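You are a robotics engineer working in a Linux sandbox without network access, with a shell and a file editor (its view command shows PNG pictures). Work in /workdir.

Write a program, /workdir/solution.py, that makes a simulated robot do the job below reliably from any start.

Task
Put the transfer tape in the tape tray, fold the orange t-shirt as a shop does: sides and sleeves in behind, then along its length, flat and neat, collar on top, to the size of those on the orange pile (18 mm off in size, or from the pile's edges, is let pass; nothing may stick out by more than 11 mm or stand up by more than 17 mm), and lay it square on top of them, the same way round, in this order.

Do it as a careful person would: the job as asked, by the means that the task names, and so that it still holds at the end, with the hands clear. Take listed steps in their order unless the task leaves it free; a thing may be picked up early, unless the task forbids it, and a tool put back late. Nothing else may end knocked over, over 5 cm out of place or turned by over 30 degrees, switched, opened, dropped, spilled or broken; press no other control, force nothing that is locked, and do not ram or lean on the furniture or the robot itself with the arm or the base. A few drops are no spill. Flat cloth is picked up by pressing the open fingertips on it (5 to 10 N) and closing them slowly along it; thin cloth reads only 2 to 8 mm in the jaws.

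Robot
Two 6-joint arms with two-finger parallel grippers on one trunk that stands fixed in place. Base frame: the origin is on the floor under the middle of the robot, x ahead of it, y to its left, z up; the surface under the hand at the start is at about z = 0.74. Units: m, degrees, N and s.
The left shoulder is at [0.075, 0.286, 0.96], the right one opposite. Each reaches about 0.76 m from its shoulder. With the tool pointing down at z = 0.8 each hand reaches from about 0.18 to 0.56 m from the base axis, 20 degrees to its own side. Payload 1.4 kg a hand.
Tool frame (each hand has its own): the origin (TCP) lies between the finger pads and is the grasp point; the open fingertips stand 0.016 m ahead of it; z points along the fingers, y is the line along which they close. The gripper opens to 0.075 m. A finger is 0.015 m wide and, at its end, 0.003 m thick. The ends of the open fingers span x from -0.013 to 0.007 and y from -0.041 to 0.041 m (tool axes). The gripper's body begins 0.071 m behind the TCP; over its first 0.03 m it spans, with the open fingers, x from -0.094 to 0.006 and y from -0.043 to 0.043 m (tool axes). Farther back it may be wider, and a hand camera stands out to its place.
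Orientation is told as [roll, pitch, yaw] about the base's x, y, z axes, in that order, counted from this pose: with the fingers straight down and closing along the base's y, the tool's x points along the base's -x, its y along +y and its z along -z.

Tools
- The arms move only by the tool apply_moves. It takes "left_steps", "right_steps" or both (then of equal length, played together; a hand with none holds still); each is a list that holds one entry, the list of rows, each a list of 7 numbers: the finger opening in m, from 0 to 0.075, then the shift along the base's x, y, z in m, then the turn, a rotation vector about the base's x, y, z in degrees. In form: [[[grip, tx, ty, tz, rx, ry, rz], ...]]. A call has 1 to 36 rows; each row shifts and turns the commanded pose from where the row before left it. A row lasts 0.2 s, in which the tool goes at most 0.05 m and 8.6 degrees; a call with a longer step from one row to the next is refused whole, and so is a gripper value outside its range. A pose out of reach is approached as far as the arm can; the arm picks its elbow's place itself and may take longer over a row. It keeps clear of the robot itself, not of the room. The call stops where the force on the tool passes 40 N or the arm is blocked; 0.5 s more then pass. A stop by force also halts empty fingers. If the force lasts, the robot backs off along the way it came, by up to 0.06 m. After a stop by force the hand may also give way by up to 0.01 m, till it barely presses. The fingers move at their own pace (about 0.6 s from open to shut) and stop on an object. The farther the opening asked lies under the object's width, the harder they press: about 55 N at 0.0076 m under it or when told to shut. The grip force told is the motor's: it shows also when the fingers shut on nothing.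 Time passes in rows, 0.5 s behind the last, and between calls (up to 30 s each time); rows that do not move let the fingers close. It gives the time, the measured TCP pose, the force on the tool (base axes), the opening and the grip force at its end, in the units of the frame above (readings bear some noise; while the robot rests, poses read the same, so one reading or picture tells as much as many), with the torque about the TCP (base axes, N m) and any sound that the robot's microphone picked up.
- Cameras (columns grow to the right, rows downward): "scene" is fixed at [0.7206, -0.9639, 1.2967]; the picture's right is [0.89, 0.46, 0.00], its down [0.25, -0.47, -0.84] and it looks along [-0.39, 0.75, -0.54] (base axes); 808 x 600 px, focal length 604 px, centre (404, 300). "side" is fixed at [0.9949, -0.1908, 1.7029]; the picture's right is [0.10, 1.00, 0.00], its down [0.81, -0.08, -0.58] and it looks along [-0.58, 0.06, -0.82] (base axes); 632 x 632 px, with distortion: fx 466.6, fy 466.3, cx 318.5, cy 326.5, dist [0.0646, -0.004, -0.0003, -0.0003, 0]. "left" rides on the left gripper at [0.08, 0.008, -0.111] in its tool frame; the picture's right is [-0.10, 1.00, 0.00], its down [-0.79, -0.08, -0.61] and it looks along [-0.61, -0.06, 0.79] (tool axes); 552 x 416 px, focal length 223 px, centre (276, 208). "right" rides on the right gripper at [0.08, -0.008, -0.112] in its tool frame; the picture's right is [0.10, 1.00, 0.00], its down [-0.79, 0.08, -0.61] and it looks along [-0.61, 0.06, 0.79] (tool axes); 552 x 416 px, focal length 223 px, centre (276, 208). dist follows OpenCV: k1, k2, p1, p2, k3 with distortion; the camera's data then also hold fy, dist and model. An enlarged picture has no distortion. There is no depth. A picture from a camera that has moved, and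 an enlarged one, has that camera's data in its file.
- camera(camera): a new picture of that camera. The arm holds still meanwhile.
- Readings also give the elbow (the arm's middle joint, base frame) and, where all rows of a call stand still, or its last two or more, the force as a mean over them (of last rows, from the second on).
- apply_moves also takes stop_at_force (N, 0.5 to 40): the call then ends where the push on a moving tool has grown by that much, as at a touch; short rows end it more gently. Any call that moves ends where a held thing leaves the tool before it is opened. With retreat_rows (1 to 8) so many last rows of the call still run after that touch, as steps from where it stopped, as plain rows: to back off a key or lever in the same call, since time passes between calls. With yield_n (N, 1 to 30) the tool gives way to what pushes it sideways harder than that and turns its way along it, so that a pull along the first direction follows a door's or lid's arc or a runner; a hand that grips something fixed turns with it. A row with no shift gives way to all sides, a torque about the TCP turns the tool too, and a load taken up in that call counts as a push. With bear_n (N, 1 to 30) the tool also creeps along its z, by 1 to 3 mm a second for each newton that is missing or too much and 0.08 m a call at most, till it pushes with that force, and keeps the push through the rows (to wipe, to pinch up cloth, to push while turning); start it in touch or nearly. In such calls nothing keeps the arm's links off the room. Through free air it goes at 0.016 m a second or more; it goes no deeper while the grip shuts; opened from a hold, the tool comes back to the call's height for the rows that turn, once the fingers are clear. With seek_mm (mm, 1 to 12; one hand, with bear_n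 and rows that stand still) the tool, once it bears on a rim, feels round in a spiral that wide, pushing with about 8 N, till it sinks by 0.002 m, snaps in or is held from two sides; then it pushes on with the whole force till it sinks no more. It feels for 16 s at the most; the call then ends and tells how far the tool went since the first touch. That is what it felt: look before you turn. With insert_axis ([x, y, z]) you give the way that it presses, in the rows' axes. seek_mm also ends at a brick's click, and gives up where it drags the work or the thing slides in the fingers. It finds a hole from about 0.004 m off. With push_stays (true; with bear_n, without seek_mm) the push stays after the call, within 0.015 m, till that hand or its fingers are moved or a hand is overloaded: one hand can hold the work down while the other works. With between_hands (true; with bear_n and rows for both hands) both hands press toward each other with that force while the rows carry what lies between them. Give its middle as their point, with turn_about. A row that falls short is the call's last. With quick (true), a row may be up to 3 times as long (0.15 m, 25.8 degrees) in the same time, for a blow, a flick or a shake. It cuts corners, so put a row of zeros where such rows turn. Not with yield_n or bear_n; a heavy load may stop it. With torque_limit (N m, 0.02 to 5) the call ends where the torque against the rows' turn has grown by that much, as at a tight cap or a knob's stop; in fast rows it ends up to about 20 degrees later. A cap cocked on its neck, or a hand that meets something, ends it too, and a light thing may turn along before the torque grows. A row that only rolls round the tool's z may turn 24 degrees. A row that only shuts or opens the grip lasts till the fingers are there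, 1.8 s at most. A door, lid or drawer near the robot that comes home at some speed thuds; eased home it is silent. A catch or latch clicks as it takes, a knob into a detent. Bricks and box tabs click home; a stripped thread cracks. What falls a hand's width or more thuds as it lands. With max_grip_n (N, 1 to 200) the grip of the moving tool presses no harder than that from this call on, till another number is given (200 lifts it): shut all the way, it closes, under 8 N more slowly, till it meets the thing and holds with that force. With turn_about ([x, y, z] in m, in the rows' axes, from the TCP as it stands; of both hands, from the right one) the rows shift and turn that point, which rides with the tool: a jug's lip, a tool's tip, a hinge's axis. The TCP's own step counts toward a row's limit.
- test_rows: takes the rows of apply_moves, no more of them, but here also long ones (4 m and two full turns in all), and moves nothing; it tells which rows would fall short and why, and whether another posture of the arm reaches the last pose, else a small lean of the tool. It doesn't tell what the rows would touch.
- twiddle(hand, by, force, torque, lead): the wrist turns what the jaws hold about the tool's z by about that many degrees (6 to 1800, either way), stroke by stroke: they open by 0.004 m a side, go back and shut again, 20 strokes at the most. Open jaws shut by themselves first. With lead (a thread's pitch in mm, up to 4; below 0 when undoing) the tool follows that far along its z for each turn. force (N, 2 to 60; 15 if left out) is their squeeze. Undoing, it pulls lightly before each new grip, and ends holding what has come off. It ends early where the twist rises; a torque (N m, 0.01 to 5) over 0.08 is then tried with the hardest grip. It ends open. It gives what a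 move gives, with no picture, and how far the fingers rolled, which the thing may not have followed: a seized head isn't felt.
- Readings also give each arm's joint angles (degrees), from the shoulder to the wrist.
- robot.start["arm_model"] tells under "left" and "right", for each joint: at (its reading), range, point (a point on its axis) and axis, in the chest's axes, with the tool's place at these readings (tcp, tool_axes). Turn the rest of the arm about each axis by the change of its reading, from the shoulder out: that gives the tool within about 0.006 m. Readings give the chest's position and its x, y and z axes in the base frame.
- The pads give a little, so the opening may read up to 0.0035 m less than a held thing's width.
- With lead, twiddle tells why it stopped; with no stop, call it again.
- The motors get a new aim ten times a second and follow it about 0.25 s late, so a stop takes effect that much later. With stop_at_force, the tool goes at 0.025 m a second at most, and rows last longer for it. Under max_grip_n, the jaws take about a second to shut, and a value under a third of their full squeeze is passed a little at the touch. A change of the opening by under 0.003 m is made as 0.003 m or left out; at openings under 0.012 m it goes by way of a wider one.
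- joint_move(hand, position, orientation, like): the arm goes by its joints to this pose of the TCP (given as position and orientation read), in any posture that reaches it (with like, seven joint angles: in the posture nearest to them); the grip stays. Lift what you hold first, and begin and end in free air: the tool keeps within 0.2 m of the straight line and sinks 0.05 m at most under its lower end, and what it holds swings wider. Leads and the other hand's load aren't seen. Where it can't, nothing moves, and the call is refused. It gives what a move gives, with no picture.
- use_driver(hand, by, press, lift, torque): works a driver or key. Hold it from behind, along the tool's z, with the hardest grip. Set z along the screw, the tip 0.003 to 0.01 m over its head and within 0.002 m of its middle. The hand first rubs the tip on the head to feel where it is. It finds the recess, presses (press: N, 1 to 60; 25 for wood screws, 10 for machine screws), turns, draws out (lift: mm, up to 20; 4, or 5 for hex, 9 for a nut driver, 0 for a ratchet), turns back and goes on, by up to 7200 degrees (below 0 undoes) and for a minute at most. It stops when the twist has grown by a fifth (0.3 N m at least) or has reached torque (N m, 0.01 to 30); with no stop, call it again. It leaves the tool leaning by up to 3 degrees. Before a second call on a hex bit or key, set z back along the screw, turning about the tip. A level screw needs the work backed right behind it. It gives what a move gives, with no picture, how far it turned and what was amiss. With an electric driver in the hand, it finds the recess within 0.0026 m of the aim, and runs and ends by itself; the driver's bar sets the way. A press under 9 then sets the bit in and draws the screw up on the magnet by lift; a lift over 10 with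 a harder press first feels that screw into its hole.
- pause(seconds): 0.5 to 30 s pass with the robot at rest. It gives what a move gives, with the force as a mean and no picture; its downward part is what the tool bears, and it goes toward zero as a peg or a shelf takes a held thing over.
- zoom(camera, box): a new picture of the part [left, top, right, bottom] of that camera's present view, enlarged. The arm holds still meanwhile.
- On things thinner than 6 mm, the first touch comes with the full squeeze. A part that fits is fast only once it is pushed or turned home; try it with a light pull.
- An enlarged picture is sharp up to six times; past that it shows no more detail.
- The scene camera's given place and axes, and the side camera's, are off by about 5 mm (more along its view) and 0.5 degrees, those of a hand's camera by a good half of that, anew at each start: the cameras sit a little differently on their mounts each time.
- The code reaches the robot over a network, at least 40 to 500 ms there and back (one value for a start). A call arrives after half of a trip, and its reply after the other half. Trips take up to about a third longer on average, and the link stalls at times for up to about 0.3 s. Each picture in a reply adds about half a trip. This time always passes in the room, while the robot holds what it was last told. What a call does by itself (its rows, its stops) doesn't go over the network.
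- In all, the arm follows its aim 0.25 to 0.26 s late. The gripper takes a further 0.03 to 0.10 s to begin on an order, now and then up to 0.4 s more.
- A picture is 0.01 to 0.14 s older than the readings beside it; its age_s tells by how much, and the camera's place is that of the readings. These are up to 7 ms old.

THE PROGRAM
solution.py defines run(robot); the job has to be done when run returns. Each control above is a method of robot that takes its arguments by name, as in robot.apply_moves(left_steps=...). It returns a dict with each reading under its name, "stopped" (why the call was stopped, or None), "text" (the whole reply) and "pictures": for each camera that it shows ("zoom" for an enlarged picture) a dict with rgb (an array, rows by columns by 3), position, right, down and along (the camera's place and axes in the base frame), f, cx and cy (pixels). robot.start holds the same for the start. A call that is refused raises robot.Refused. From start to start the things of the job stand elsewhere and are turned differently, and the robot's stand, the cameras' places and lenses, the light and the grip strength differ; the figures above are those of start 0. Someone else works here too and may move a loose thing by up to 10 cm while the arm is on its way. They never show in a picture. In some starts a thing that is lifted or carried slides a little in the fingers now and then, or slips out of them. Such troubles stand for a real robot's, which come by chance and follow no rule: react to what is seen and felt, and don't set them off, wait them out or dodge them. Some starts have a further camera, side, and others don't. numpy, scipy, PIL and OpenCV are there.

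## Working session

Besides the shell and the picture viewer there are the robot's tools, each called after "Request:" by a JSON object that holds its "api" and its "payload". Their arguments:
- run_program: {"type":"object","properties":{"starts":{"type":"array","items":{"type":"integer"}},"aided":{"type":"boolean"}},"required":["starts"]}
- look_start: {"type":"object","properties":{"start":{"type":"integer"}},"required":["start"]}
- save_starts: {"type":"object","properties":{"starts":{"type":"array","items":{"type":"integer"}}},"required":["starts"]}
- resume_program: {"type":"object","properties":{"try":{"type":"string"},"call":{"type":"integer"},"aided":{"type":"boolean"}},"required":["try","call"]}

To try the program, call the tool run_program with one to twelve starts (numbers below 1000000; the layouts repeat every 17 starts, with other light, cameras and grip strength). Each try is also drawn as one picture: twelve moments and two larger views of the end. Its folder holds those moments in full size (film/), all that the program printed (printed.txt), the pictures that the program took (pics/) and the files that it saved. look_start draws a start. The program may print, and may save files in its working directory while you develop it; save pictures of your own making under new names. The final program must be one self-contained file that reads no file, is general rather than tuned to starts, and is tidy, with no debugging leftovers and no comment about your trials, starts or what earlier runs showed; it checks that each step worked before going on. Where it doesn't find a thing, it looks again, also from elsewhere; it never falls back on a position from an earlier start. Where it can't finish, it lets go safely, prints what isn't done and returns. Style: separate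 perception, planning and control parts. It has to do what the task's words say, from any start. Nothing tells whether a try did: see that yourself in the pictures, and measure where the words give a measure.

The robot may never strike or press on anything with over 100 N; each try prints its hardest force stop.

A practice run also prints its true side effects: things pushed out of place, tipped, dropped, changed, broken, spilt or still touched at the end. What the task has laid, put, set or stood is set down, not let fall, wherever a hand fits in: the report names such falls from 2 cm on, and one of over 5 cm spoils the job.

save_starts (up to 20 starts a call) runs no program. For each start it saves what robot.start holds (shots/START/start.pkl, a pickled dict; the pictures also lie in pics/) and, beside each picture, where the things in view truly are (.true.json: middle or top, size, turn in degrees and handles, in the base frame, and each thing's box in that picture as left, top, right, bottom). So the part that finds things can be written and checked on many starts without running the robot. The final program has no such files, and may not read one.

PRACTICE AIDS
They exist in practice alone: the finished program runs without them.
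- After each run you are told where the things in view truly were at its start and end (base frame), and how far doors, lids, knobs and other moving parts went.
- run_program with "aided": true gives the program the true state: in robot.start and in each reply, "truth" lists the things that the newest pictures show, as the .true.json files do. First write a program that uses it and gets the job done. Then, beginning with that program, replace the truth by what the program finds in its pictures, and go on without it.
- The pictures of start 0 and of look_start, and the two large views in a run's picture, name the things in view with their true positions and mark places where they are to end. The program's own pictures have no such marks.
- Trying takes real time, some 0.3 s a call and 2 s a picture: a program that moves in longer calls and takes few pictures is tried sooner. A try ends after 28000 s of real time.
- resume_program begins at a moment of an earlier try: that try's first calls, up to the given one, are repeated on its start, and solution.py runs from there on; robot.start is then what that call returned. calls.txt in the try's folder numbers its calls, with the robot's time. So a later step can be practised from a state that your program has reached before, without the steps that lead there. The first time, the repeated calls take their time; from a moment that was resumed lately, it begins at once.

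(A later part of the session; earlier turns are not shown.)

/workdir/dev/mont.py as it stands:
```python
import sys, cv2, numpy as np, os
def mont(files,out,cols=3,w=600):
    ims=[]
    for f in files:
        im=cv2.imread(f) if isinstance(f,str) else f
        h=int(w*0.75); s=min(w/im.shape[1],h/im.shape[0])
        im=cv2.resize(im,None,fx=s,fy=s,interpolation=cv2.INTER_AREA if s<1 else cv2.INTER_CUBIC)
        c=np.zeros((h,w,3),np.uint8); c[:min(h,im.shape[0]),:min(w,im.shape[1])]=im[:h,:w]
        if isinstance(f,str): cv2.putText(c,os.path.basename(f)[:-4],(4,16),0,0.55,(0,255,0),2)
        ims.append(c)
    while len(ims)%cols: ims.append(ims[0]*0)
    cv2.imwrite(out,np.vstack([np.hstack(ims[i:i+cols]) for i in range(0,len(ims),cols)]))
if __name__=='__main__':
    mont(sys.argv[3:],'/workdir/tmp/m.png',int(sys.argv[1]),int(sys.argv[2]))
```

```bash
cd /workdir/src; cat d_plan.py e_ctl.py
```

```text
# ---------------------------------------------------------------- planning

MOUNTING_PLATE = (np.array([0, 0, 0.885]), np.array([0.155, 0.45, 0.035]))
FAR_EDGE = 0.735
LINE_OF_SIGHT = unit(np.array([-0.3, 0, 1]))
HANDOVER = np.array([0.42, 0, CLOTH])
CARRY_HEIGHT = 0.04
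SHIRT_MIDDLE = 0.23
HALF_LENGTH = 0.243
# Dragged by a corner, a folded shirt follows like a trailer this long and at this angle to its collar.
TRAILER, TRAILER_ANGLE, TRAILER_ANGLE_ON_PILE = 0.2, 38, 35


def raised(pose, height):
    return pose[0] + height * UP, pose[1]


def step_of(paths, index):
    return {hand: path[index] for hand, path in paths.items()}


def frames_between(start, pivot, place, heading, count=10):
    """The frames of cloth that is turned about a point of its axis while this moves to a place."""
    return [Frame(Frame(start.at(pivot) + share * (2 - share) * (place - start.at(pivot)), angle).at(-pivot), angle)
            for share in np.linspace(0, 1, count) for angle in [start.heading + share * wrap(heading - start.heading)]]


class Planner:
    """Finds poses and paths within the arms' range and clear of the robot, the pile and the tray."""

    def __init__(self, arms):
        self.arms = arms
        self.pile = self.tray = None

    def boxes(self):
        return [box for box in (self.pile, self.tray) if box]

    def faults(self, tips, axes):
        """For each step of a path, how far it leaves the arms' range or comes too near to something."""
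        found, balls = [], {}
        for hand in tips:
            beyond, balls[hand] = self.arms[hand].posture(tips[hand], axes[hand])
            x, z = balls[hand][..., 0], balls[hand][..., 2]
            plate = length(np.maximum(np.abs(balls[hand] - MOUNTING_PLATE[0]) - MOUNTING_PLATE[1], 0))
            column = length(np.maximum(np.abs(balls[hand] - self.arms[hand].base) - 0.04 * UP, 0))
            room = np.min([z - TABLE] + [np.hypot(np.maximum(outside(balls[hand], box), 0), np.maximum(z - box.top, 0))
                                         for box in self.boxes()], 0)
            found += [beyond, 500 * (BALL_RADII + 0.014 - plate), 500 * (BALL_RADII + 0.07 - column)[:, :10],
                      500 * (BALL_RADII + 0.008 - room)[:, 1:], 500 * (BALL_RADII + x - FAR_EDGE)]
        if len(tips) == 2:
            gaps = length(balls['left'][:, :, None] - balls['right'][:, None]) - BALL_RADII[:, None] - BALL_RADII
            found.append(500 * (0.02 - gaps.min(2)))
        return np.maximum(np.hstack(found), 0)

    def worst_faults(self, hand, tips, axes):
        return self.faults({hand: tips}, {hand: axes}).max(1)

    def eased(self, paths, level=(), fixed=()):
        """Leans and turns the tools as little as it takes to make the fingertips' paths possible.

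        At the steps in `level` both fingertips of a hand stay equally high; those in `fixed` stay as they are.
        """
        hands = list(paths)
        count = len(paths[hands[0]])
        tips = {hand: np.array([tip for tip, _ in paths[hand]]) for hand in hands}
        wanted = {hand: np.array([axes for _, axes in paths[hand]]) for hand in hands}
        levelled, free = np.zeros((count, 1)), np.ones((count, 1))
        levelled[list(level)], free[list(fixed)] = 40, 0

        def turned(changes):
            return {hand: turn(change * FLAT) @ turn(change * UP) @ wanted[hand]
                    for hand, change in zip(hands, np.hsplit(changes * free, len(hands)))}

        def costs(x):
            changes = x.reshape(count, -1)
            axes = turned(changes)
            return np.hstack([levelled * np.array([axes[hand][:, 2, 1] for hand in hands]).T,
                              changes * np.tile([1, 1, 2.5], len(hands)) / 30,
                              np.diff(changes * free, axis=0, prepend=(changes * free)[:1]) / 15,
                              self.faults(tips, axes)]).ravel()

        x = np.zeros(count * 3 * len(hands))
        if self.faults(tips, wanted).max() > 0:
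            block = np.ones((len(costs(x)) // count, 3 * len(hands)))
            x = least_squares(costs, x, jac_sparsity=kron(diags([1., 1.], [0, -1], (count, count)), block),
                              x_scale=10., ftol=1e-4, max_nfev=150).x
        axes = turned(x.reshape(count, -1))
        self.last = (self.faults(tips, axes).max(), np.abs(x.reshape(count, -1)).max(0).round())  # DEV
        return {hand: list(zip(tips[hand], axes[hand])) for hand in hands}

    def swing(self, starts, goals, clearance, count=7):
        """Ways through free air round the arms' bases, at least at the given height between their ends."""
        def polar(base, tip, axes):
            azimuth = heading_of(tip - base)
            lean = unit(np.cross(axes[:, 2], UP)) * np.degrees(np.arccos(np.clip(-axes[2, 2], -1, 1)))
            twist = wrap(heading_of(-(turn(-lean) @ axes)[:, 0]) - azimuth)
            return np.r_[length((tip - base) * FLAT), azimuth, max(tip[2], clearance), twist, lean]

        paths = {}
        for hand, goal in goals.items():
            base, paths[hand] = self.arms[hand].base, [starts[hand]]
            for reach, azimuth, z, twist, *lean in np.linspace(polar(base, *starts[hand]), polar(base, *goal), count):
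                tip = base + reach * toward(azimuth)
                z = max([z] + [box.top + 0.016 for box in self.boxes() if outside(tip, box) < 0.06])
                paths[hand].append((at_height(tip, z), turn(lean) @ tool(azimuth + twist)))
            paths[hand].append(goal)
        return {hand: path[1:] for hand, path in self.eased(paths, fixed=[0, -1]).items()}

    def rest_pose(self, hand):
        return at_height(self.arms[hand].base + [0.28, 0.06 * SIDE[hand], 0], 0.9), tool(-50 * SIDE[hand])

    def view_pose(self, hand, target, distance, twist=0., slant=(0., 0.), divide=None, floor=0.83):
        """A pose from which the camera sees the target, on the hand's own side of y = divide.

        The twist of the tool and the slant of the look (outward, inward to the other arm) are wishes,
        counted from the arm's line and mirrored for the right hand.
        """
        arm, side = self.arms[hand], SIDE[hand]
        azimuth = heading_of(target - arm.base)
        out, left = toward(azimuth), toward(azimuth + 90)
        twists, outward, leftward, scales = np.array(list(product(
            range(-105, 106, 15), range(-21, 57, 7), range(-30, 31, 10), (1, 0.85, 0.7)))).T
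        axes = turn(leftward[:, None] * out - outward[:, None] * left) @ turn(twists[:, None] * UP) @ tool(azimuth)
        sight = axes @ LINE_OF_SIGHT
        tips = target - distance * scales[:, None] * sight - axes @ CAMERA
        wished = turn(-side * slant[1] * out - slant[0] * left) @ -UP
        cost = (np.abs(twists - side * twist) / 60 + 4 * length(sight - wished) + 4 * (1 - scales)
                + 5 * self.worst_faults(hand, tips, axes) + 500 * np.maximum(floor - tips[:, 2], 0))
        if divide is not None:
            over = side * (divide - arm.posture(tips, axes)[1][..., 1]) + BALL_RADII + 0.015
            cost += 500 * np.maximum(over.max(1), 0)
        return tips[cost.argmin()], axes[cost.argmin()]

    def roll_grips(self, hand, places):
        """Poses that hold the roll at the places, all with the least lean that reaches them, or None."""
        twists, options = np.arange(-100, 101, 10), []
        for lean in range(0, 57, 4):
            poses, total = [], lean / 20
            for place in places:
                yaws = heading_of(place - self.arms[hand].base) + twists
                axes = np.array([tool(yaw, lean, yaw) for yaw in yaws])
                tips = place + (0.006 + lean / 20000) * UP + 0.008 * axes[..., 2] * FLAT
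                fingers = tips + np.array([-0.045, 0.045])[:, None, None] * axes[..., 1]
                cost = np.abs(twists) / 90 + 500 * np.maximum(0.012 - outside(fingers, self.pile).min(0), 0)
                cost += sum(5 * self.worst_faults(hand, tips + rise * UP, axes) for rise in (0, CARRY_HEIGHT))
                poses.append((tips[cost.argmin()], axes[cost.argmin()]))
                total += cost.min()
            options.append((total, poses))
        total, poses = min(options, key=lambda option: option[0])
        return poses if total < 12 else None

    def crowding(self, frames, outline):
        """How much cloth that passes through the frames would rub on the pile or the tray, or leave the table."""
        points = np.array([frame.world(rim(outline)) for frame in frames])
        room = np.min([outside(points, box) for box in self.boxes()] + [FAR_EDGE - points[..., 0]], 0).min(1)
        return (np.maximum(0.03 - room, 0) ** 2).sum() / 0.01 ** 2

    def slide(self, frames, contacts):
        """Paths of fingertips that bear on the cloth at (u, v, yaw) while it passes through the frames."""
        return self.eased({hand: [(frame.at(u, v), tool(frame.heading + yaw)) for frame in frames]
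                           for hand, (u, v, yaw) in contacts.items()}, level=range(len(frames)))

    def spin(self, shirt):
        """Turns the flat shirt to lie across the robot's front, collar to the right."""
        options = [frames_between(shirt, SHIRT_MIDDLE, np.array([0.4, y, CLOTH]), 96)
                   for y in np.arange(-0.14, 0.15, 0.01)]
        frames = min(options, key=lambda frames: self.crowding(frames + 3 * frames[-1:], SHIRT)
                     + 20 * abs(frames[-1].at(SHIRT_MIDDLE)[1]))
        return self.slide(frames, {'left': (0.36, 0.125, -35), 'right': (0.075, -0.15, -65)}), frames[-1]

    def flip(self, shirt, fold):
        """Lifts the shirt by the line of its far fold and lays it face down, that fold next to the robot."""
        laid = Frame([0.205 + fold, shirt.at(SHIRT_MIDDLE)[1] - SHIRT_MIDDLE], 90)
        paths = {}
        for hand, u in (('left', 0.45), ('right', 0.06)):
            start, end = shirt.at(u, -fold - 0.009), laid.at(u + 0.004 * SIDE[hand], fold)
            top = np.array([0.62, end[1], CLOTH + 0.385])
            tips = [start + share * (top - start) * [share, share, 1] for share in (0, 0.08, 0.3, 0.55, 0.8, 1)]
            tips += [end + 0.01 * UP + share * (top - end - 0.01 * UP) for share in (0.85, 0.65, 0.45, 0.27, 0.12, 0)]
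            yaws = np.interp(range(12), [0, 5], [shirt.heading - 90, 0]) - 90 * SIDE[hand]
            leans = np.interp(range(12), [7, 11], [0, 20])
            paths[hand] = [(tip, tool(yaw, lean, 180)) for tip, yaw, lean in zip(tips, yaws, leans)]
        return self.eased(paths, level=[0]), laid

    def fold_over(self, fold, grips, width):
        """Arches from the points gripped over a line that lies `width` beyond the fold (a frame along it)."""
        paths = {}
        for hand, start in grips.items():
            radius = -fold.local(start)[1] - width - 0.02
            paths[hand] = [(start + radius * (1 - np.cos(angle)) * fold.across
                            + (0.55 * radius * np.sin(angle) + 0.018 * min(1, angle)) * UP,
                            tool(fold.heading - 90 - 90 * SIDE[hand]))
                           for angle in np.radians([0, 25, 60, 90, 120, 150, 180])]
        return self.eased(paths, level=[0])

    def strip_slide(self, strip, width):
        """Turns the strip to where both hands can fold it along its length; gives its frame there too."""
        outline, options = folded_outline(width / 2, width / 2), []
        for heading, y in product(range(36, 61, 4), np.arange(-0.26, 0.05, 0.015)):
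            fold = Frame([0.25, y], heading)
            frames = frames_between(strip, 0.35, fold.at(0.41), heading)
            options.append((self.crowding(frames + 3 * [frames[-1], fold], outline)
                            + (abs(y + 0.17) / 0.05) ** 2 + (abs(heading - 42) / 10) ** 2, frames))
        cost, frames = min(options, key=lambda option: option[0])
        self.cost = cost  # DEV
        return self.slide(frames, {'left': (0.4, 0, -90), 'right': (0.05, 0, -90)}), frames[-1]

    def shoulders(self, strip, steps, spread, level=()):
        """Paths of both hands beside each other over the strip, through steps of (u, height, lean)."""
        return self.eased({hand: [(strip.at(u, SIDE[hand] * spread) + height * UP,
                                   turn(lean * strip.across) @ tool(strip.heading - 90 - 15 * SIDE[hand]))
                                  for u, height, lean in steps] for hand in HANDS}, level)

    def collar_lift(self, strip, u, spread):
        """Lifts the strip by its shoulders, which draws the hem nearer."""
        return self.shoulders(strip, [(u, 0, 0), (u, 0.03, 0), (u - 0.015, 0.12, 0), (u - 0.05, 0.22, 0),
                                      (u - 0.1, 0.275, 0)], spread, [0])

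    def collar_lay(self, hem, spread, end=-0.04, lean=35):
        """Lays the lifted shoulders on the hem (a frame at its middle)."""
        return self.shoulders(hem, [(end - 0.205, 0.225, 0), (end - 0.13, 0.17, lean / 3), (end - 0.06, 0.105, lean / 1.5),
                                    (end - 0.015, 0.05, lean), (end, 0.022, lean)], spread)

    def packet_slide(self, packet):
        """Brings the folded shirt to where its way onto the pile begins."""
        pile, outline = self.pile.frame, rectangle(-1, 1, -1, 1) * [packet.length / 2, packet.width / 2]
        options = [frames_between(packet.frame, 0, pile.at(0.155 - back, 0.36), pile.heading + 45)
                   for back in np.arange(0, 0.1, 0.01)]
        frames = min(options, key=lambda frames: self.crowding(frames[-1:], outline)
                     + 100 * length(frames[-1].origin - options[0][-1].origin))
        return self.slide(frames, {'right': (0, 0, -45)}), frames[-1]

    def drag(self, packet, corner, goal, final_angle=TRAILER_ANGLE_ON_PILE, top=0.06, count=16):
        """Tows the folded shirt by a corner of its fold up onto the pile, so that it ends in line with it."""
        first, last = toward(packet.heading + TRAILER_ANGLE), toward(self.pile.frame.heading + final_angle)
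        start, end = corner + TRAILER * first, goal + TRAILER * last
        knots = np.array([start, start - 0.3 * length(end - start) * first, end + 0.45 * length(end - start) * last, end])
        t = np.linspace(0, 1, count)[:, None]
        axle = np.hstack([(1 - t) ** 3, 3 * t * (1 - t) ** 2, 3 * t ** 2 * (1 - t), t ** 3]) @ knots
        ahead = unit(np.hstack([(1 - t) ** 2, 2 * t * (1 - t), t ** 2]) @ np.diff(knots, axis=0))
        tips = axle + TRAILER * ahead
        gone = np.r_[0, np.cumsum(length(np.diff(tips, axis=0)))]
        tips[:, 2] = np.interp(gone, [0, 0.07, gone[-1] - 0.08, gone[-1]],
                               [CLOTH, self.pile.top + top, self.pile.top + top, self.pile.top + 0.018])
        yaws = heading_of(-ahead) - TRAILER_ANGLE - 90
        return self.eased({'right': [(tip, tool(yaw)) for tip, yaw in zip(tips, yaws)]}, level=[0])


# ---------------------------------------------------------------- control

ROW_TIME = 0.2
WIDE_OPEN = 0.075
DOWNWARD = [0, 0, -1]
FREE_HEIGHT = TABLE + 0.1


class Hands:
    """Moves both hands in true poses, and takes their pictures."""

    def __init__(self, robot):
        self.robot, self.reply = robot, robot.start
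        chest, axes = np.array(robot.start['chest position']), np.array(robot.start['chest axes'])
        self.arms = {}
        for hand in HANDS:
            joints = np.array(robot.start['arm_model'][hand]['point']) @ axes + chest
            self.arms[hand] = Arm(at_height(joints[0], joints[1][2]))
        self.planner = Planner(self.arms)
        self.opening = dict.fromkeys(HANDS, WIDE_OPEN)

    def reading(self, hand):
        axes = Rotation.from_euler('xyz', self.reply[hand + '_orientation'], degrees=True).as_matrix() @ tool(0)
        return np.array(self.reply[hand + '_position']) + axes @ FINGERTIP, axes

    def pose(self, hand):
        return self.arms[hand].true_pose(self.reading(hand))

    def gap(self, hand):
        return self.reply[hand + '_finger_gap']

    def look(self, hands):
        """A picture of each hand's camera, once the arms have come to rest."""
        for _ in range(4):
            before = [self.reading(hand)[0] for hand in hands]
            self.reply = self.robot.pause(seconds=0.5)
            if length(np.array([self.reading(hand)[0] for hand in hands]) - before).max() < 0.001:
                break
        return [View(self.picture(hand), self.arms[hand], self.reading(hand), self.gap(hand)) for hand in hands]

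    def picture(self, hand):
        return self.robot.camera(camera=hand)['pictures'][hand]

    def send(self, rows, **options):
        for first in range(0, max(map(len, rows.values())), 36):
            steps = {hand + '_steps': [np.array(part[first:first + 36], float).tolist()] for hand, part in rows.items()}
            self.reply = self.robot.apply_moves(**steps, **options)
            if self.reply['stopped']:
                break
        self.opening.update({hand: part[-1][0] for hand, part in rows.items()})

    def grip(self, hands, *openings, **options):
        self.send({hand: [[opening] + [0] * 6 for opening in openings] for hand in hands}, **options)

    def follow(self, paths, speed, opening=None, since=None, **options):
        """Goes through the poses, from where the hands are or by the steps from the poses in `since`."""
        aims = {hand: [self.arms[hand].reading_for(since[hand]) if since else self.reading(hand)]
                + [self.arms[hand].reading_for(pose) for pose in path] for hand, path in paths.items()}
        places = {hand: np.array([tip - axes @ FINGERTIP for tip, axes in aim]) for hand, aim in aims.items()}
        turns = {hand: Rotation.from_matrix([axes for _, axes in aim]) for hand, aim in aims.items()}
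        times = np.max([np.maximum(length(np.diff(places[hand], axis=0)) / speed,
                                   np.degrees((turns[hand][1:] * turns[hand][:-1].inv()).magnitude()) / 42)
                        for hand in paths], 0)
        clock = np.r_[0, np.cumsum(times + 1e-6)]
        ticks = np.linspace(0, clock[-1], int(np.ceil(clock[-1] / ROW_TIME)) + 1)
        rows = {}
        for hand in paths:
            shifts = np.diff([np.interp(ticks, clock, line) for line in places[hand].T]).T
            tools = Slerp(clock, turns[hand])(ticks)
            rows[hand] = np.c_[np.full(len(shifts), self.opening[hand] if opening is None else opening),
                               shifts, (tools[1:] * tools[:-1].inv()).as_rotvec(degrees=True)]
        self.send(rows, **options)

    def off(self, goals):
        return max(length(self.pose(hand)[0] - goal[0]) for hand, goal in goals.items())

    def settle(self, goals, tolerance=0.002):
        """Makes up for what the soft joints fall short of a pose."""
        for _ in range(3):
            if self.off(goals) < tolerance:
                return
            self.follow({hand: [goal] for hand, goal in goals.items()}, 0.08)
        if self.off(goals) > 0.015:
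            raise Trouble('a hand does not get to its place')

    def swing(self, goals, opening=None, clearance=FREE_HEIGHT, speed=0.24):
        self.follow(self.planner.swing({hand: self.pose(hand) for hand in goals}, goals, clearance), speed, opening)
        return self.off(goals) < 0.035

    def rest(self, hands):
        for hand in hands:
            if self.off({hand: self.planner.rest_pose(hand)}) > 0.035:
                self.swing({hand: self.planner.rest_pose(hand)})

    def travel(self, goals, opening, clearance=FREE_HEIGHT):
        """Goes through free air; where that is held up, one hand after the other, by way of their rests."""
        if not self.swing(goals, opening, clearance):
            log('   travel held up', self.off(goals))  # DEV
            self.rest(HANDS)
            if not all([self.swing({hand: goal}, opening, clearance) for hand, goal in goals.items()]):
                raise Trouble('a hand does not get to its place')

    def hover(self, poses, opening, height=0.03):
        self.travel({hand: raised(pose, height) for hand, pose in poses.items()}, opening)

    def press(self, poses, force):
        """Sets the open fingertips down at the poses and bears on them."""
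        self.settle({hand: raised(pose, 0.01) for hand, pose in poses.items()})
        log('   over', *[(1000 * (self.pose(h)[0] - p[0])).round(1) for h, p in poses.items()])  # DEV
        self.send({hand: [[self.opening[hand]] + [0] * 6] * 6 for hand in poses}, bear_n=force, insert_axis=DOWNWARD)
        log('   bear', *[(1000 * (self.pose(h)[0] - p[0])).round(1) for h, p in poses.items()])  # DEV

    def slide(self, paths):
        """Takes the cloth along under the open fingertips."""
        self.press(step_of(paths, 0), 4)
        self.follow(step_of(paths, slice(1, None)), 0.09, since=step_of(paths, 0), bear_n=4, insert_axis=DOWNWARD)
        log('   slid', *[(1000 * (self.pose(h)[0] - p[-1][0])).round(1) for h, p in paths.items()])  # DEV
        self.withdraw(paths)

    def pinch(self, poses):
        """Pinches up cloth and lifts it a little; tells which hands hold some."""
        self.press(poses, 8)
        openings = [*np.arange(max(self.opening[hand] for hand in poses) - 0.01, 0.0115, -0.01), 0]
        self.send({hand: [[opening, 0, 0, -1e-4, 0, 0, 0] for opening in openings] for hand in poses})
        log('   shut', *[(1000 * (self.pose(h)[0] - p[0])).round(1) for h, p in poses.items()], [self.gap(h) for h in poses])  # DEV
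        self.follow({hand: [raised(self.pose(hand), 0.02)] for hand in poses}, 0.1)
        log('   lift', *[(1000 * (self.pose(h)[0] - p[0])).round(1) for h, p in poses.items()], [self.gap(h) for h in poses])  # DEV
        return [hand for hand in poses if self.holds_cloth(hand)]

    def holds_cloth(self, hand):
        return self.gap(hand) > 0.0015

    def holds_roll(self, hand):
        return 0.03 < self.gap(hand) < 0.06

    def withdraw(self, hands, distance=0.045):
        poses = {hand: self.pose(hand) for hand in hands}
        self.follow({hand: [(tip + distance * unit(UP - 2 * axes[:, 2]), axes)] for hand, (tip, axes) in poses.items()}, 0.12)

    def release(self, hands, opening=0.022, **options):
        self.grip(hands, opening, **options)
        self.withdraw(hands)
```

```bash
cd /workdir/src; cat f_job.py z_dev.py x1.py off.py
```

```text
# ---------------------------------------------------------------- the job

ATTEMPTS = 4
# Looks at the flat shirt: the spot on it, distance, twist of the tool and slant.
SURVEY_LOOKS = (((0.42, 0.13), 0.24, 80, (15, 0)), ((0.40, 0.10), 0.32, 0, (15, 0)),
                ((0.19, 0.20), 0.2, -30, (20, 15)), ((0.12, 0.21), 0.24, -90, (0, 0)),
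                ((0.03, 0.09), 0.22, 20, (0, 0)), ((0.13, 0.2), 0.22, 80, (0, -10)),
                ((0.2, 0.08), 0.36, 45, (0, 0)))


class Job:
    def __init__(self, robot):
        self.hands = Hands(robot)
        self.planner = self.hands.planner
        self.shirt = self.tape = None

    def look_at(self, targets, distance, twist=0., slant=(0., 0.), floor=0.83):
        """Pictures of one point for each hand given, taken together."""
        divide = (targets['left'][1] + targets['right'][1]) / 2 if len(targets) == 2 else None
        self.hands.travel({hand: self.planner.view_pose(hand, at_height(target, TABLE), distance, twist, slant, divide, floor)
                           for hand, target in targets.items()}, WIDE_OPEN)
        return self.hands.look(targets)

    def look_over_table(self, x=0.42, twist=0.):
        return [view for y in (0.45, 0.14)
                for view in self.look_at({hand: (x, SIDE[hand] * y) for hand in HANDS}, 0.42, twist)]

    def search(self, name, find, views=()):
        """Looks for a thing in the views at hand, then all over the table."""
        found = find(views) if views else None
        for x, twist in ((0.42, 0), (0.55, 60), (0.3, -60)):
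            if found is None:
                found = find(self.look_over_table(x, twist))
        if found is None:
            raise Trouble(f'the {name} is not to be seen')
        return found

    def survey(self):
        """Finds the shirt, by it the errors of both arms, and then the other things."""
        for attempt in range(ATTEMPTS):
            views = self.look_over_table(0.42 + 0.03 * attempt, 20 * attempt)
            shirt = match_shape(cloth_map(views, CLOTH), SHIRT, range(-180, 180, 4))[0]
            for (u, v), distance, twist, slant in SURVEY_LOOKS:
                spots = sorted([shirt.at(u, v), shirt.at(u, -v)], key=lambda spot: -spot[1])
                views += self.look_at(dict(zip(HANDS, spots)), distance, twist, slant, 0.81)
            self.shirt, misfits = calibrate({'left': views[::2], 'right': views[1::2]}, shirt)
            log('shirt', self.shirt.origin, self.shirt.heading, np.round(misfits, 1), [a.errors.round(1).tolist() for a in self.hands.arms.values()])  # DEV
            if len(misfits) >= len(views) - 3 and np.percentile(misfits, 80) < 2:
                break
        else:
            raise Trouble('the shirt is not seen lying flat')
        self.planner.tray = self.search('tray', find_tray, views)
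        self.tape = self.search('tape', find_tape, views)
        self.measure_pile(self.search('pile', lambda views: find_other_cloth(views, self.shirt), views))

    def measure_pile(self, near):
        for attempt in range(ATTEMPTS):
            views = [view for twist, slant in ((-70, (0, -20)), (0, (0, 0)), (70, (0, 20)))
                     for view in self.look_at({'right': near}, 0.33 + 0.03 * attempt, twist, slant)]
            pile = find_pile(views, near)
            log('pile', pile and (pile.frame.origin, pile.frame.heading, pile[1:]))  # DEV
            if pile:
                self.planner.pile = pile
                return
            near = self.search('pile', lambda views: find_other_cloth(views, self.shirt), views)
        raise Trouble('the pile cannot be measured')

    # ---- the tape

    def put_tape_away(self):
        """Brings the roll to the tray, by way of the table's middle if no one hand reaches both."""
        for _ in range(2 * ATTEMPTS):
            tray = self.planner.tray
            owner = 'left' if tray.frame.origin[1] > 0 else 'right'
            views = self.look_at({owner: tray.frame.origin}, 0.27)
            tray = self.planner.tray = self.search('tray', find_tray, views)
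            if outside(self.tape, tray) < 0:
                self.tape = self.search('tape', find_tape, views)
            log('tape', self.tape, 'tray', tray.frame.origin)  # DEV
            if outside(self.tape, tray) < -0.015:
                return
            grips = self.planner.roll_grips(owner, [self.tape, tray.frame.origin + 0.003 * UP])
            hand = owner if grips else next(hand for hand in HANDS if hand != owner)
            grips = grips or self.planner.roll_grips(hand, [self.tape, HANDOVER])
            if not grips:
                raise Trouble('the tape is out of reach')
            self.hands.rest([other for other in HANDS if other != hand])
            self.tape = self.search('tape', find_tape, self.carry_tape(hand, *grips, tray if hand == owner else None))
            self.hands.rest([hand] if hand != owner else [])
        raise Trouble('the tape does not get into the tray')

    def carry_tape(self, hand, grip, goal, tray):
        """One try at moving the roll; gives pictures of where the try ended."""
        hands = self.hands
        hands.hover({hand: grip}, WIDE_OPEN, 0.05)
        views = hands.look([hand])
        seen = find_tape(views)
        log('   grip', hand, grip[0], grip[1][:, 2], 'seen', seen)  # DEV
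        if seen is None or length((seen - self.tape) * FLAT) > 0.015:
            return views
        grip = grip[0] + (seen - self.tape) * FLAT, grip[1]
        hands.settle({hand: raised(grip, 0.025)})
        hands.settle({hand: grip})
        hands.grip([hand], 0, max_grip_n=15)
        taken = hands.pose(hand)
        log('   taken', taken[0], hands.gap(hand))  # DEV
        if hands.holds_roll(hand):
            goal = raised(goal, taken[0][2] - grip[0][2] + 0.001)
            hands.settle({hand: raised(taken, CARRY_HEIGHT)}, 0.005)
            hands.swing({hand: raised(goal, CARRY_HEIGHT)}, None, TABLE, 0.16)
        if hands.holds_roll(hand):
            hands.settle({hand: raised(goal, CARRY_HEIGHT)}, 0.005)
            if tray and not tray_is_under(hands.look([hand])[0], tray):
                log('   tray gone')  # DEV
                goal = taken
                hands.swing({hand: raised(goal, CARRY_HEIGHT)}, None, TABLE, 0.16)
            hands.settle({hand: goal}, 0.003)
        log('   down', hands.pose(hand)[0], hands.gap(hand))  # DEV
        hands.release([hand], 0.064, max_grip_n=200)
        return self.look_at({hand: hands.pose(hand)[0]}, 0.24)

    # ---- the shirt

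    def see_cloth(self, shape, expected, spots, distance=0.3):
        """Looks at cloth of a known outline near an expected frame; gives its true frame and its edge."""
        views = []
        for twist, slant in ((60, (5, 0)), (-20, (5, 0)), (100, (20, 10)), (20, (25, -10))):
            views += self.look_at({hand: expected.at(*spot) for hand, spot in spots.items()}, distance, twist, slant)
            if len(views) >= 2 * len(spots):
                frame, agreement = match_shape(cloth_map(views, CLOTH, self.planner.pile), shape,
                                               expected.heading + np.arange(-30, 31, 3))
                log('   seen', frame.origin, frame.heading, agreement)  # DEV
                if agreement > 0.6:
                    outline = outline_of(views, CLOTH + 0.002, self.planner.pile)
                    return fit_shape(outline, frame, shape), outline
        raise Trouble('the shirt does not lie as it should')

    def take(self, plan, opening):
        """Pinches the cloth with both hands where a plan's paths begin, a little deeper after each miss."""
        for attempt in range(ATTEMPTS):
            paths = plan(0.004 * attempt)
            log('   plan', self.planner.last)  # DEV
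            self.hands.hover(step_of(paths, 0), opening + 0.004 * attempt)
            if len(self.hands.pinch(step_of(paths, 0))) == len(paths):
                return paths
            self.hands.follow({hand: [raised(path[0], 0.004)] for hand, path in paths.items()}, 0.08)
            self.hands.release(paths)
        raise Trouble('the cloth cannot be pinched up')

    def carry(self, paths, speed):
        """Takes pinched cloth along the paths; where an arm falls short, on from the next step."""
        done, count = 0, max(map(len, paths.values()))
        while done < count:
            self.hands.follow(step_of(paths, slice(done, None)), speed)
            log('   carried', *[(1000 * (self.hands.pose(h)[0] - p[-1][0])).round(1) for h, p in paths.items()], [self.hands.gap(h) for h in paths])  # DEV
            if not all(map(self.hands.holds_cloth, paths)):
                raise Trouble('the cloth slipped from the fingers')
            done += 1 + np.argmin([self.hands.off(step_of(paths, index)) for index in range(done, count)])

    def stroke_out(self, ends, way):
        """Lets go low over the cloth and strokes the pinched ends flat."""
        self.hands.settle(ends)
        self.hands.grip(ends, 0.02)
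        self.hands.follow(self.planner.eased({hand: [(tip + share * way, axes) for share in (0.5, 1)]
                                              for hand, (tip, axes) in ends.items()}), 0.06)
        self.hands.withdraw(ends)

    def turn_across(self):
        """Turns the flat shirt so that both hands reach along one of its sides."""
        spots = {'left': (0.36, 0), 'right': (0.12, 0)}
        for _ in range(ATTEMPTS):
            paths, expected = self.planner.spin(self.shirt)
            log('   spin', self.planner.last, expected.at(SHIRT_MIDDLE))  # DEV
            self.hands.hover(step_of(paths, 0), 0.07)
            self.hands.slide(paths)
            self.shirt = self.see_cloth(SHIRT, expected, spots)[0]
            log('spun', self.shirt.at(SHIRT_MIDDLE), self.shirt.heading)  # DEV
            if abs(wrap(self.shirt.heading - 92)) < 12 and length(self.shirt.at(SHIRT_MIDDLE) - expected.at(SHIRT_MIDDLE)) < 0.035:
                return
        raise Trouble('the shirt does not turn')

    def fold_first_side(self):
        """Lays the shirt face down with one side folded in on its back."""
        fold = self.width / 2
        paths, laid = self.planner.flip(self.shirt, fold)
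        self.take(lambda deeper: paths, 0.03)
        self.carry(step_of(paths, slice(1, 6)), 0.18)
        self.carry(step_of(paths, slice(6, None)), 0.14)
        self.hands.release(HANDS)
        self.shirt = laid

    def fold_second_side(self):
        """Folds the other side in, by the corner of the hem and the tip of the sleeve."""
        half = self.width / 2
        frame, outline = self.see_cloth(folded_outline(left=half), self.shirt, {'left': (0.36, -0.04), 'right': (0.12, -0.08)})
        near = fit_side(outline, frame, (0.45, half), (0.05, half))
        fold = Frame(frame.at(*near.point), frame.heading + heading_of(near.normal) - 90)
        side, hem, cuff, top = (fit_side(outline, frame, start * MIRROR, end * MIRROR) for start, end in (
            (ARMPIT + [0.14, 0], HEM), (HEM, HEM * [1, 0]), (SLEEVE_TIP, CUFF_END), (SHOULDER_OUT, SLEEVE_TOP)))
        hem_corner, sleeve_tip = crossing(side, hem), crossing(cuff, top)
        log('flipped', frame.origin, frame.heading, 'near', near, 'hem', hem_corner, 'sleeve', sleeve_tip)  # DEV
        truth(frame)  # DEV

        def plan(deeper):
            sleeve = sleeve_tip + 0.024 * cuff.normal[::-1] * [-1, 1] - (0.022 + deeper) * cuff.normal
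            return self.planner.fold_over(fold, {'left': frame.at(*hem_corner + [-0.018 - deeper, 0.017 + deeper]),
                                                 'right': frame.at(*sleeve)}, self.width)

        paths = self.take(plan, 0.03)
        self.carry(step_of(paths, slice(1, None)), 0.12)
        self.stroke_out({hand: (at_height(paths[hand][-1][0], CLOTH + height), paths[hand][-1][1])
                         for hand, height in (('left', 0.007), ('right', 0.01))}, 0.05 * fold.across)
        self.shirt = Frame(fold.at(-near.point[0], -half), fold.heading)

    def see_strip(self):
        """Measures the shirt with both sides in; its frame then lies midway between the folds."""
        half = self.width / 2
        frame, outline = self.see_cloth(folded_outline(half, half), self.shirt, {'left': (0.36, 0), 'right': (0.12, 0)})
        left = fit_side(outline, frame, (0.46, half), (0.04, half))
        right = fit_side(outline, frame, (0.04, -half), (0.46, -half))
        middle = Frame(frame.at(*(left.point + right.point) / 2), frame.heading + heading_of(left.normal - right.normal) - 90)
        self.shirt = Frame(middle.at(-0.25), middle.heading)
        log('strip', self.shirt.origin, self.shirt.heading, 'width %.4f taper %.1f' % (left.point[1] - right.point[1], wrap(heading_of(left.normal) - heading_of(-right.normal))))  # DEV
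        truth(self.shirt)  # DEV
        return left.point[1] - right.point[1], outline

    def turn_strip(self):
        width = self.see_strip()[0]
        paths, self.shirt = self.planner.strip_slide(self.shirt, width)
        log('   strip slide', self.planner.cost, self.planner.last, self.shirt.origin, self.shirt.heading)  # DEV
        self.hands.hover(step_of(paths, 0), 0.07, 0.045)
        self.hands.slide(paths)

    def fold_in_half(self, u=0.027, end=-0.04, lean=35, low=0.016, stroke=0.05, inset=0.012):
        """Lifts the strip by its shoulders and lays them on the hem, so that the collar comes on top."""
        width, outline = self.see_strip()
        strip, half = self.shirt, width / 2
        paths = self.take(lambda deeper: self.planner.collar_lift(strip, u + deeper, half - inset - deeper / 2), 0.03)
        self.carry(step_of(paths, slice(1, None)), 0.14)
        outline = outline_of(self.hands.look(HANDS), CLOTH + 0.004, self.planner.pile)
        hem = fit_side(outline, strip, (0.22, -0.08), (0.22, 0.08), 0.07)
        u_hem = hem.point[0]
        left = fit_side(outline, strip, (u_hem - 0.005, half), (u_hem - 0.1, half))
        right = fit_side(outline, strip, (u_hem - 0.1, -half), (u_hem - 0.005, -half))
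        corners = np.array([crossing(hem, left), crossing(hem, right)])
        log('   hem', hem, left, right, corners)  # DEV
        truth(strip)  # DEV
        hem = Frame(strip.at(*corners.mean(0)), strip.heading + heading_of(left.normal - right.normal) - 90)
        paths = self.planner.collar_lay(hem, half - inset, end, lean)
        log('   lay', self.planner.last)  # DEV
        self.carry(paths, 0.12)
        snap('laid', hem.at(-0.1), 0.33, ('scene',))  # DEV
        self.stroke_out({hand: (at_height(path[-1][0], CLOTH + low), path[-1][1]) for hand, path in paths.items()}, stroke * hem.along)
        self.shirt = Frame(hem.at(-HALF_LENGTH / 2), hem.heading)

    def see_packet(self):
        self.hands.rest(['left'])
        for attempt in range(ATTEMPTS):
            views = [view for twist, slant in ((-70, (0, -20)), (0, (0, 0)), (70, (0, 20)))
                     for view in self.look_at({'right': self.shirt.origin}, 0.33 + 0.03 * attempt, twist, slant)]
            packet = find_packet(views, self.shirt.origin)
            if packet:
                log('packet', packet.frame.origin, packet.frame.heading, packet[1:])  # DEV
                truth(packet.frame)  # DEV
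                self.shirt = packet.frame
                return packet
        raise Trouble('the folded shirt is not to be seen')

    def bring_to_pile(self):
        paths, self.shirt = self.planner.packet_slide(self.see_packet())
        log('   packet slide', self.planner.last, self.shirt.origin, self.shirt.heading)  # DEV
        self.hands.hover(step_of(paths, 0), 0.07, 0.06)
        self.hands.slide(paths)

    def lay_on_pile(self, inset=(0.012, 0.016), opening=0.04, **options):
        packet, pile = self.see_packet(), self.planner.pile
        corner = -np.array([packet.length, packet.width]) / 2 + inset
        paths = self.take(lambda deeper: self.planner.drag(packet.frame, packet.frame.at(*corner + deeper),
                                                           pile.frame.at(*corner + deeper + [0.003, 0.002]), **options), opening)
        self.carry(step_of(paths, slice(1, 9)), 0.09)
        snap('drag', pile.frame.at(0.08, 0.1), 0.4, ('scene',))  # DEV
        self.carry(step_of(paths, slice(9, None)), 0.09)
        self.hands.settle(step_of(paths, -1))
        self.hands.release(['right'], 0.03)

    @property
    def width(self):
        return self.planner.pile.width + 0.004


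# ---------------------------------------------------------------- dev
import os, re, pickle, time
np.set_printoptions(precision=4, suppress=True, linewidth=220)
def log(*a):
    with open('log.txt', 'a') as f: print(*a, file=f)
def which(): return int(re.search(r'start(\d+)', os.getcwd()).group(1))
class Tap:
    def __init__(s, robot, calls=0):
        s.robot = robot; s.start = dict(robot.start); s.Refused = robot.Refused; s.calls = calls; s.truth = {}; s.t0 = time.time(); s.t = 0; s.note(s.start); s.pics = dict(s.start.get('pictures') or {}); s.n = 0
    def note(s, r):
        for t in r.get('truth') or []:
            if 'centre' in t and not (t['name'].startswith('folded') and t['centre'][2] < 0.76): s.truth[t['name']] = t
        s.t = r.get('t', s.t)
    def __getattr__(s, name):
        def call(**kw):
            r = getattr(s.robot, name)(**kw); s.calls += 1; s.note(r)
            if name == 'apply_moves':
                extra = [l for l in r['text'].split('\n') if not l.startswith(('t:', 'left_', 'right_', 'chest', 'left joints allow', 'right joints allow', 'stops so', 'hardest', 'truth'))]
                if extra: log('   NOTE', s.calls, extra)
                if r['stopped']: log('   STOPPED', s.calls, r['stopped'])
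            return r
        return call
TAP = None; SEEN = []
_picture = Hands.picture
def picture(s, hand):
    p = _picture(s, hand)
    SEEN.append((TAP.calls, hand, {**p, 'rgb': cv2.imencode('.png', p['rgb'])[1]}, s.reading(hand), s.gap(hand), dict(TAP.truth), s.arms[hand].errors))
    return p
Hands.picture = picture
def say(job, tag, hands=HANDS):
    h = job.hands
    log('%-9s #%d t=%.0f rt=%.0f' % (tag, TAP.calls, TAP.t, time.time() - TAP.t0), *['| %s %s F%s gap %.1f' % (k[0], h.pose(k)[0], h.reply[k + '_force'], 1000 * h.gap(k)) for k in hands])
def snap(tag, X, size=0.45, cams=('side',)):
    for c in cams:
        if c not in TAP.pics:
            try: TAP.pics[c] = TAP.camera(camera=c)['pictures'][c]
            except TAP.Refused: c = 'scene'; TAP.pics[c] = TAP.pics.get(c) or TAP.camera(camera=c)['pictures'][c]
        p = TAP.pics[c]; d = np.asarray(X) - p['position']; z = d @ p['along']
        u = p['f'] * (d @ p['right']) / z + p['cx']; v = p['f'] * (d @ p['down']) / z + p['cy']; s = p['f'] * size / z / 2; H, W = p['rgb'].shape[:2]
        box = [int(max(0, u - s * 1.33)), int(max(0, v - s)), int(min(W, u + s * 1.33)), int(min(H, v + s))]
        if box[2] - box[0] < 10 or box[3] - box[1] < 10: continue
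        TAP.n += 1; cv2.imwrite('z%02d_%s_%s.jpg' % (TAP.n, tag, c), TAP.zoom(camera=c, box=box)['pictures']['zoom']['rgb'][:, :, ::-1])
def truth(frame=None, tag=''):
    t = TAP.truth.get('orange t-shirt')
    if t:
        f = (lambda p: (np.c_[frame.local(np.array(p).reshape(-1, 3)), np.array(p).reshape(-1, 3)[:, 2] - TABLE] * 1000).round().astype(int).tolist()) if frame else (lambda p: p)
        log('   TRUTH', tag, {k: f(t[k]) for k in ('corners', 'own_corners', 'neck')}, t['top_z'])
def flat(o):
    if isinstance(o, Frame): return ('Frame', o.origin, o.heading)
    if isinstance(o, Box): return ('Box', [flat(x) for x in o])
    return o
def unflat(o):
    if isinstance(o, tuple) and isinstance(o[0], str): return Frame(*o[1:]) if o[0] == 'Frame' else Box(*map(unflat, o[1]))
    return o
def checkpoint(job, tag):
    log('== CHECKPOINT', tag, 'call', TAP.calls, 't=%.0f rt=%.0f' % (TAP.t, time.time() - TAP.t0))
    pickle.dump(dict(calls=TAP.calls, start={k: v for k, v in TAP.start.items() if k in ('arm_model', 'chest position', 'chest axes')}, reply={k: v for k, v in job.hands.reply.items() if k != 'pictures'}, opening=job.hands.opening,
                     errors={h: a.errors for h, a in job.hands.arms.items()}, boxes=[flat(job.planner.pile), flat(job.planner.tray)], state={k: flat(v) for k, v in vars(job).items() if k not in ('hands', 'planner')}), open('state_%s.pkl' % tag, 'wb'))
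def begin(robot, resume=None):
    global TAP
    st = pickle.load(open(resume, 'rb')) if resume else None
    TAP = Tap(robot, st['calls'] if st else 0)
    if st: TAP.start.update({**st['reply'], **st['start']})
    job = Job(TAP)
    if st:
        job.hands.opening = st['opening']
        for h in HANDS: job.hands.arms[h].errors = st['errors'][h]
        job.planner.pile, job.planner.tray = map(unflat, st['boxes'])
        for k, v in st['state'].items(): setattr(job, k, unflat(v))
    return job
def run(robot):
    import traceback
    try: main(robot)
    except Exception: log(traceback.format_exc())
    finally: pickle.dump(SEEN, open('seen.pkl', 'wb'))
VAR=[dict(),dict(lean=50,low=0.02),dict(u=0.018,end=-0.03),dict(u=0.018,end=-0.03,lean=50,low=0.012),dict(lean=20,low=0.012),dict(u=0.022,end=-0.045,stroke=0.07,low=0.014)]
def main(robot):
    job = begin(robot)
    for step in ('survey', 'put_tape_away', 'turn_across', 'fold_first_side', 'fold_second_side', 'turn_strip'):
        getattr(job, step)(); checkpoint(job, step)
    v=VAR[which()%6]; log(v)
    job.fold_in_half(**v); checkpoint(job,'fold_in_half')
    job.hands.rest(HANDS); snap('packet',job.shirt.origin,0.33,('scene',))
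    job.bring_to_pile(); checkpoint(job,'bring_to_pile')
    job.lay_on_pile(); checkpoint(job,'lay_on_pile')
    P=job.planner.pile
    for twist, slant in ((-70, (0, -20)), (0, (0, 0)), (70, (0, 20))): job.look_at({'right': P.frame.origin}, 0.36, twist, slant)
    job.look_at({'right':(0.4,0)},0.3); snap('done',P.frame.origin+0.04*UP,0.33,('scene',))
    t=TAP.truth['folded orange t-shirt']; truth(Frame(t['centre'],t['yaw']+90),'in true pile frame')
import sys, glob; sys.path.insert(0,'/workdir/tmp'); sys.path.insert(0,'/workdir/dev')
from sol import *
import sol
sol.log=print
from mont import mont
def load(run, state=None):
    seen=pickle.load(open(f'/workdir/runs/{run}/seen.pkl','rb'))
    arms={h:Arm(np.array([0.06,0.3*SIDE[h],0.96])) for h in HANDS}; views=[]
    for call,h,pic,reading,gap,tr,*e in seen:
        if e: arms[h].errors=e[0]
        pic['rgb']=cv2.imdecode(pic['rgb'],1); v=View(pic,arms[h],reading,gap); v.rgb=pic['rgb']; v.hand=h; v.call=call; v.truth=tr; views.append(v)
    if state:
        st=pickle.load(open(state if '/' in state else f'/workdir/runs/{run}/state_{state}.pkl','rb'))
        for h in HANDS: arms[h].errors=st['errors'][h]
    return arms,views
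def true_shirt(t):
    c=np.array(t['own_corners']); n=np.array(t['neck']); hem=c[np.argsort(-length(c-n))[:2]].mean(0)
    return Frame(n,heading_of(hem-n))
def overlay(v,polys=(),z=CLOTH,edges=True):
    im=v.rgb[:,:,::-1].copy()
    if edges:
        for p in v.edge: cv2.circle(im,tuple(int(x) for x in p),1,(255,0,0),-1)
    for P in polys:
        P=np.vstack([np.linspace(a,b,20) for a,b in zip(P,np.roll(P,-1,0))]); px=v.pixels(P)
        for a,b in zip(px,px[1:]):
            if a[0]!=-99 and b[0]!=-99: cv2.line(im,tuple(int(x*4-2) for x in a),tuple(int(x*4-2) for x in b),(0,255,0),1,cv2.LINE_AA,2)
    return im
def ortho(views,frame,box,z=0.75,cell=0.0009):
    """best-view mosaic, u to the right, v up"""
    G=np.dstack(np.meshgrid(np.arange(box[0],box[1],cell),np.arange(box[3],box[2],-cell))); P=frame.world(G); P[...,2]=z
    out=np.zeros(P.shape,np.uint8); best=np.full(P.shape[:2],9.)
    for v in views:
        px=v.pixels(P); im=sample(v.rgb[:,:,::-1].copy(),px); c=v.camera()[0]
        bad=cv2.dilate((sample(v.dark.astype(np.float32),px,1.)>0.5).astype(np.uint8)&(px[...,1]>165),np.ones((9,9)))>0
        bad|=(px.min(-1)<2)|(px[...,0]>550)|(px[...,1]>414)
        d=length(P-c)**2/(c[2]-z)+bad*3
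        m=d<best; out[m]=im[m]; best[m]=d[m]
    return out
def state(run,tag):
    st=pickle.load(open(f'/workdir/runs/{run}/state_{tag}.pkl','rb')); st['state']={k:unflat(v) for k,v in st['state'].items()}; st['pile']=unflat(st['boxes'][0]); return st
def label(im,t): cv2.putText(im,str(t),(4,18),0,0.6,(0,160,0),2); return im
def grid(ims,cols,out='/workdir/tmp/m.png'):
    H=max(i.shape[0] for i in ims); W=max(i.shape[1] for i in ims)
    ims=[np.pad(i,((0,H-i.shape[0]),(0,W-i.shape[1]),(0,0))) for i in ims]
    while len(ims)%cols: ims.append(ims[0]*0)
    cv2.imwrite(out,np.vstack([np.hstack(ims[i:i+cols]) for i in range(0,len(ims),cols)]))
```

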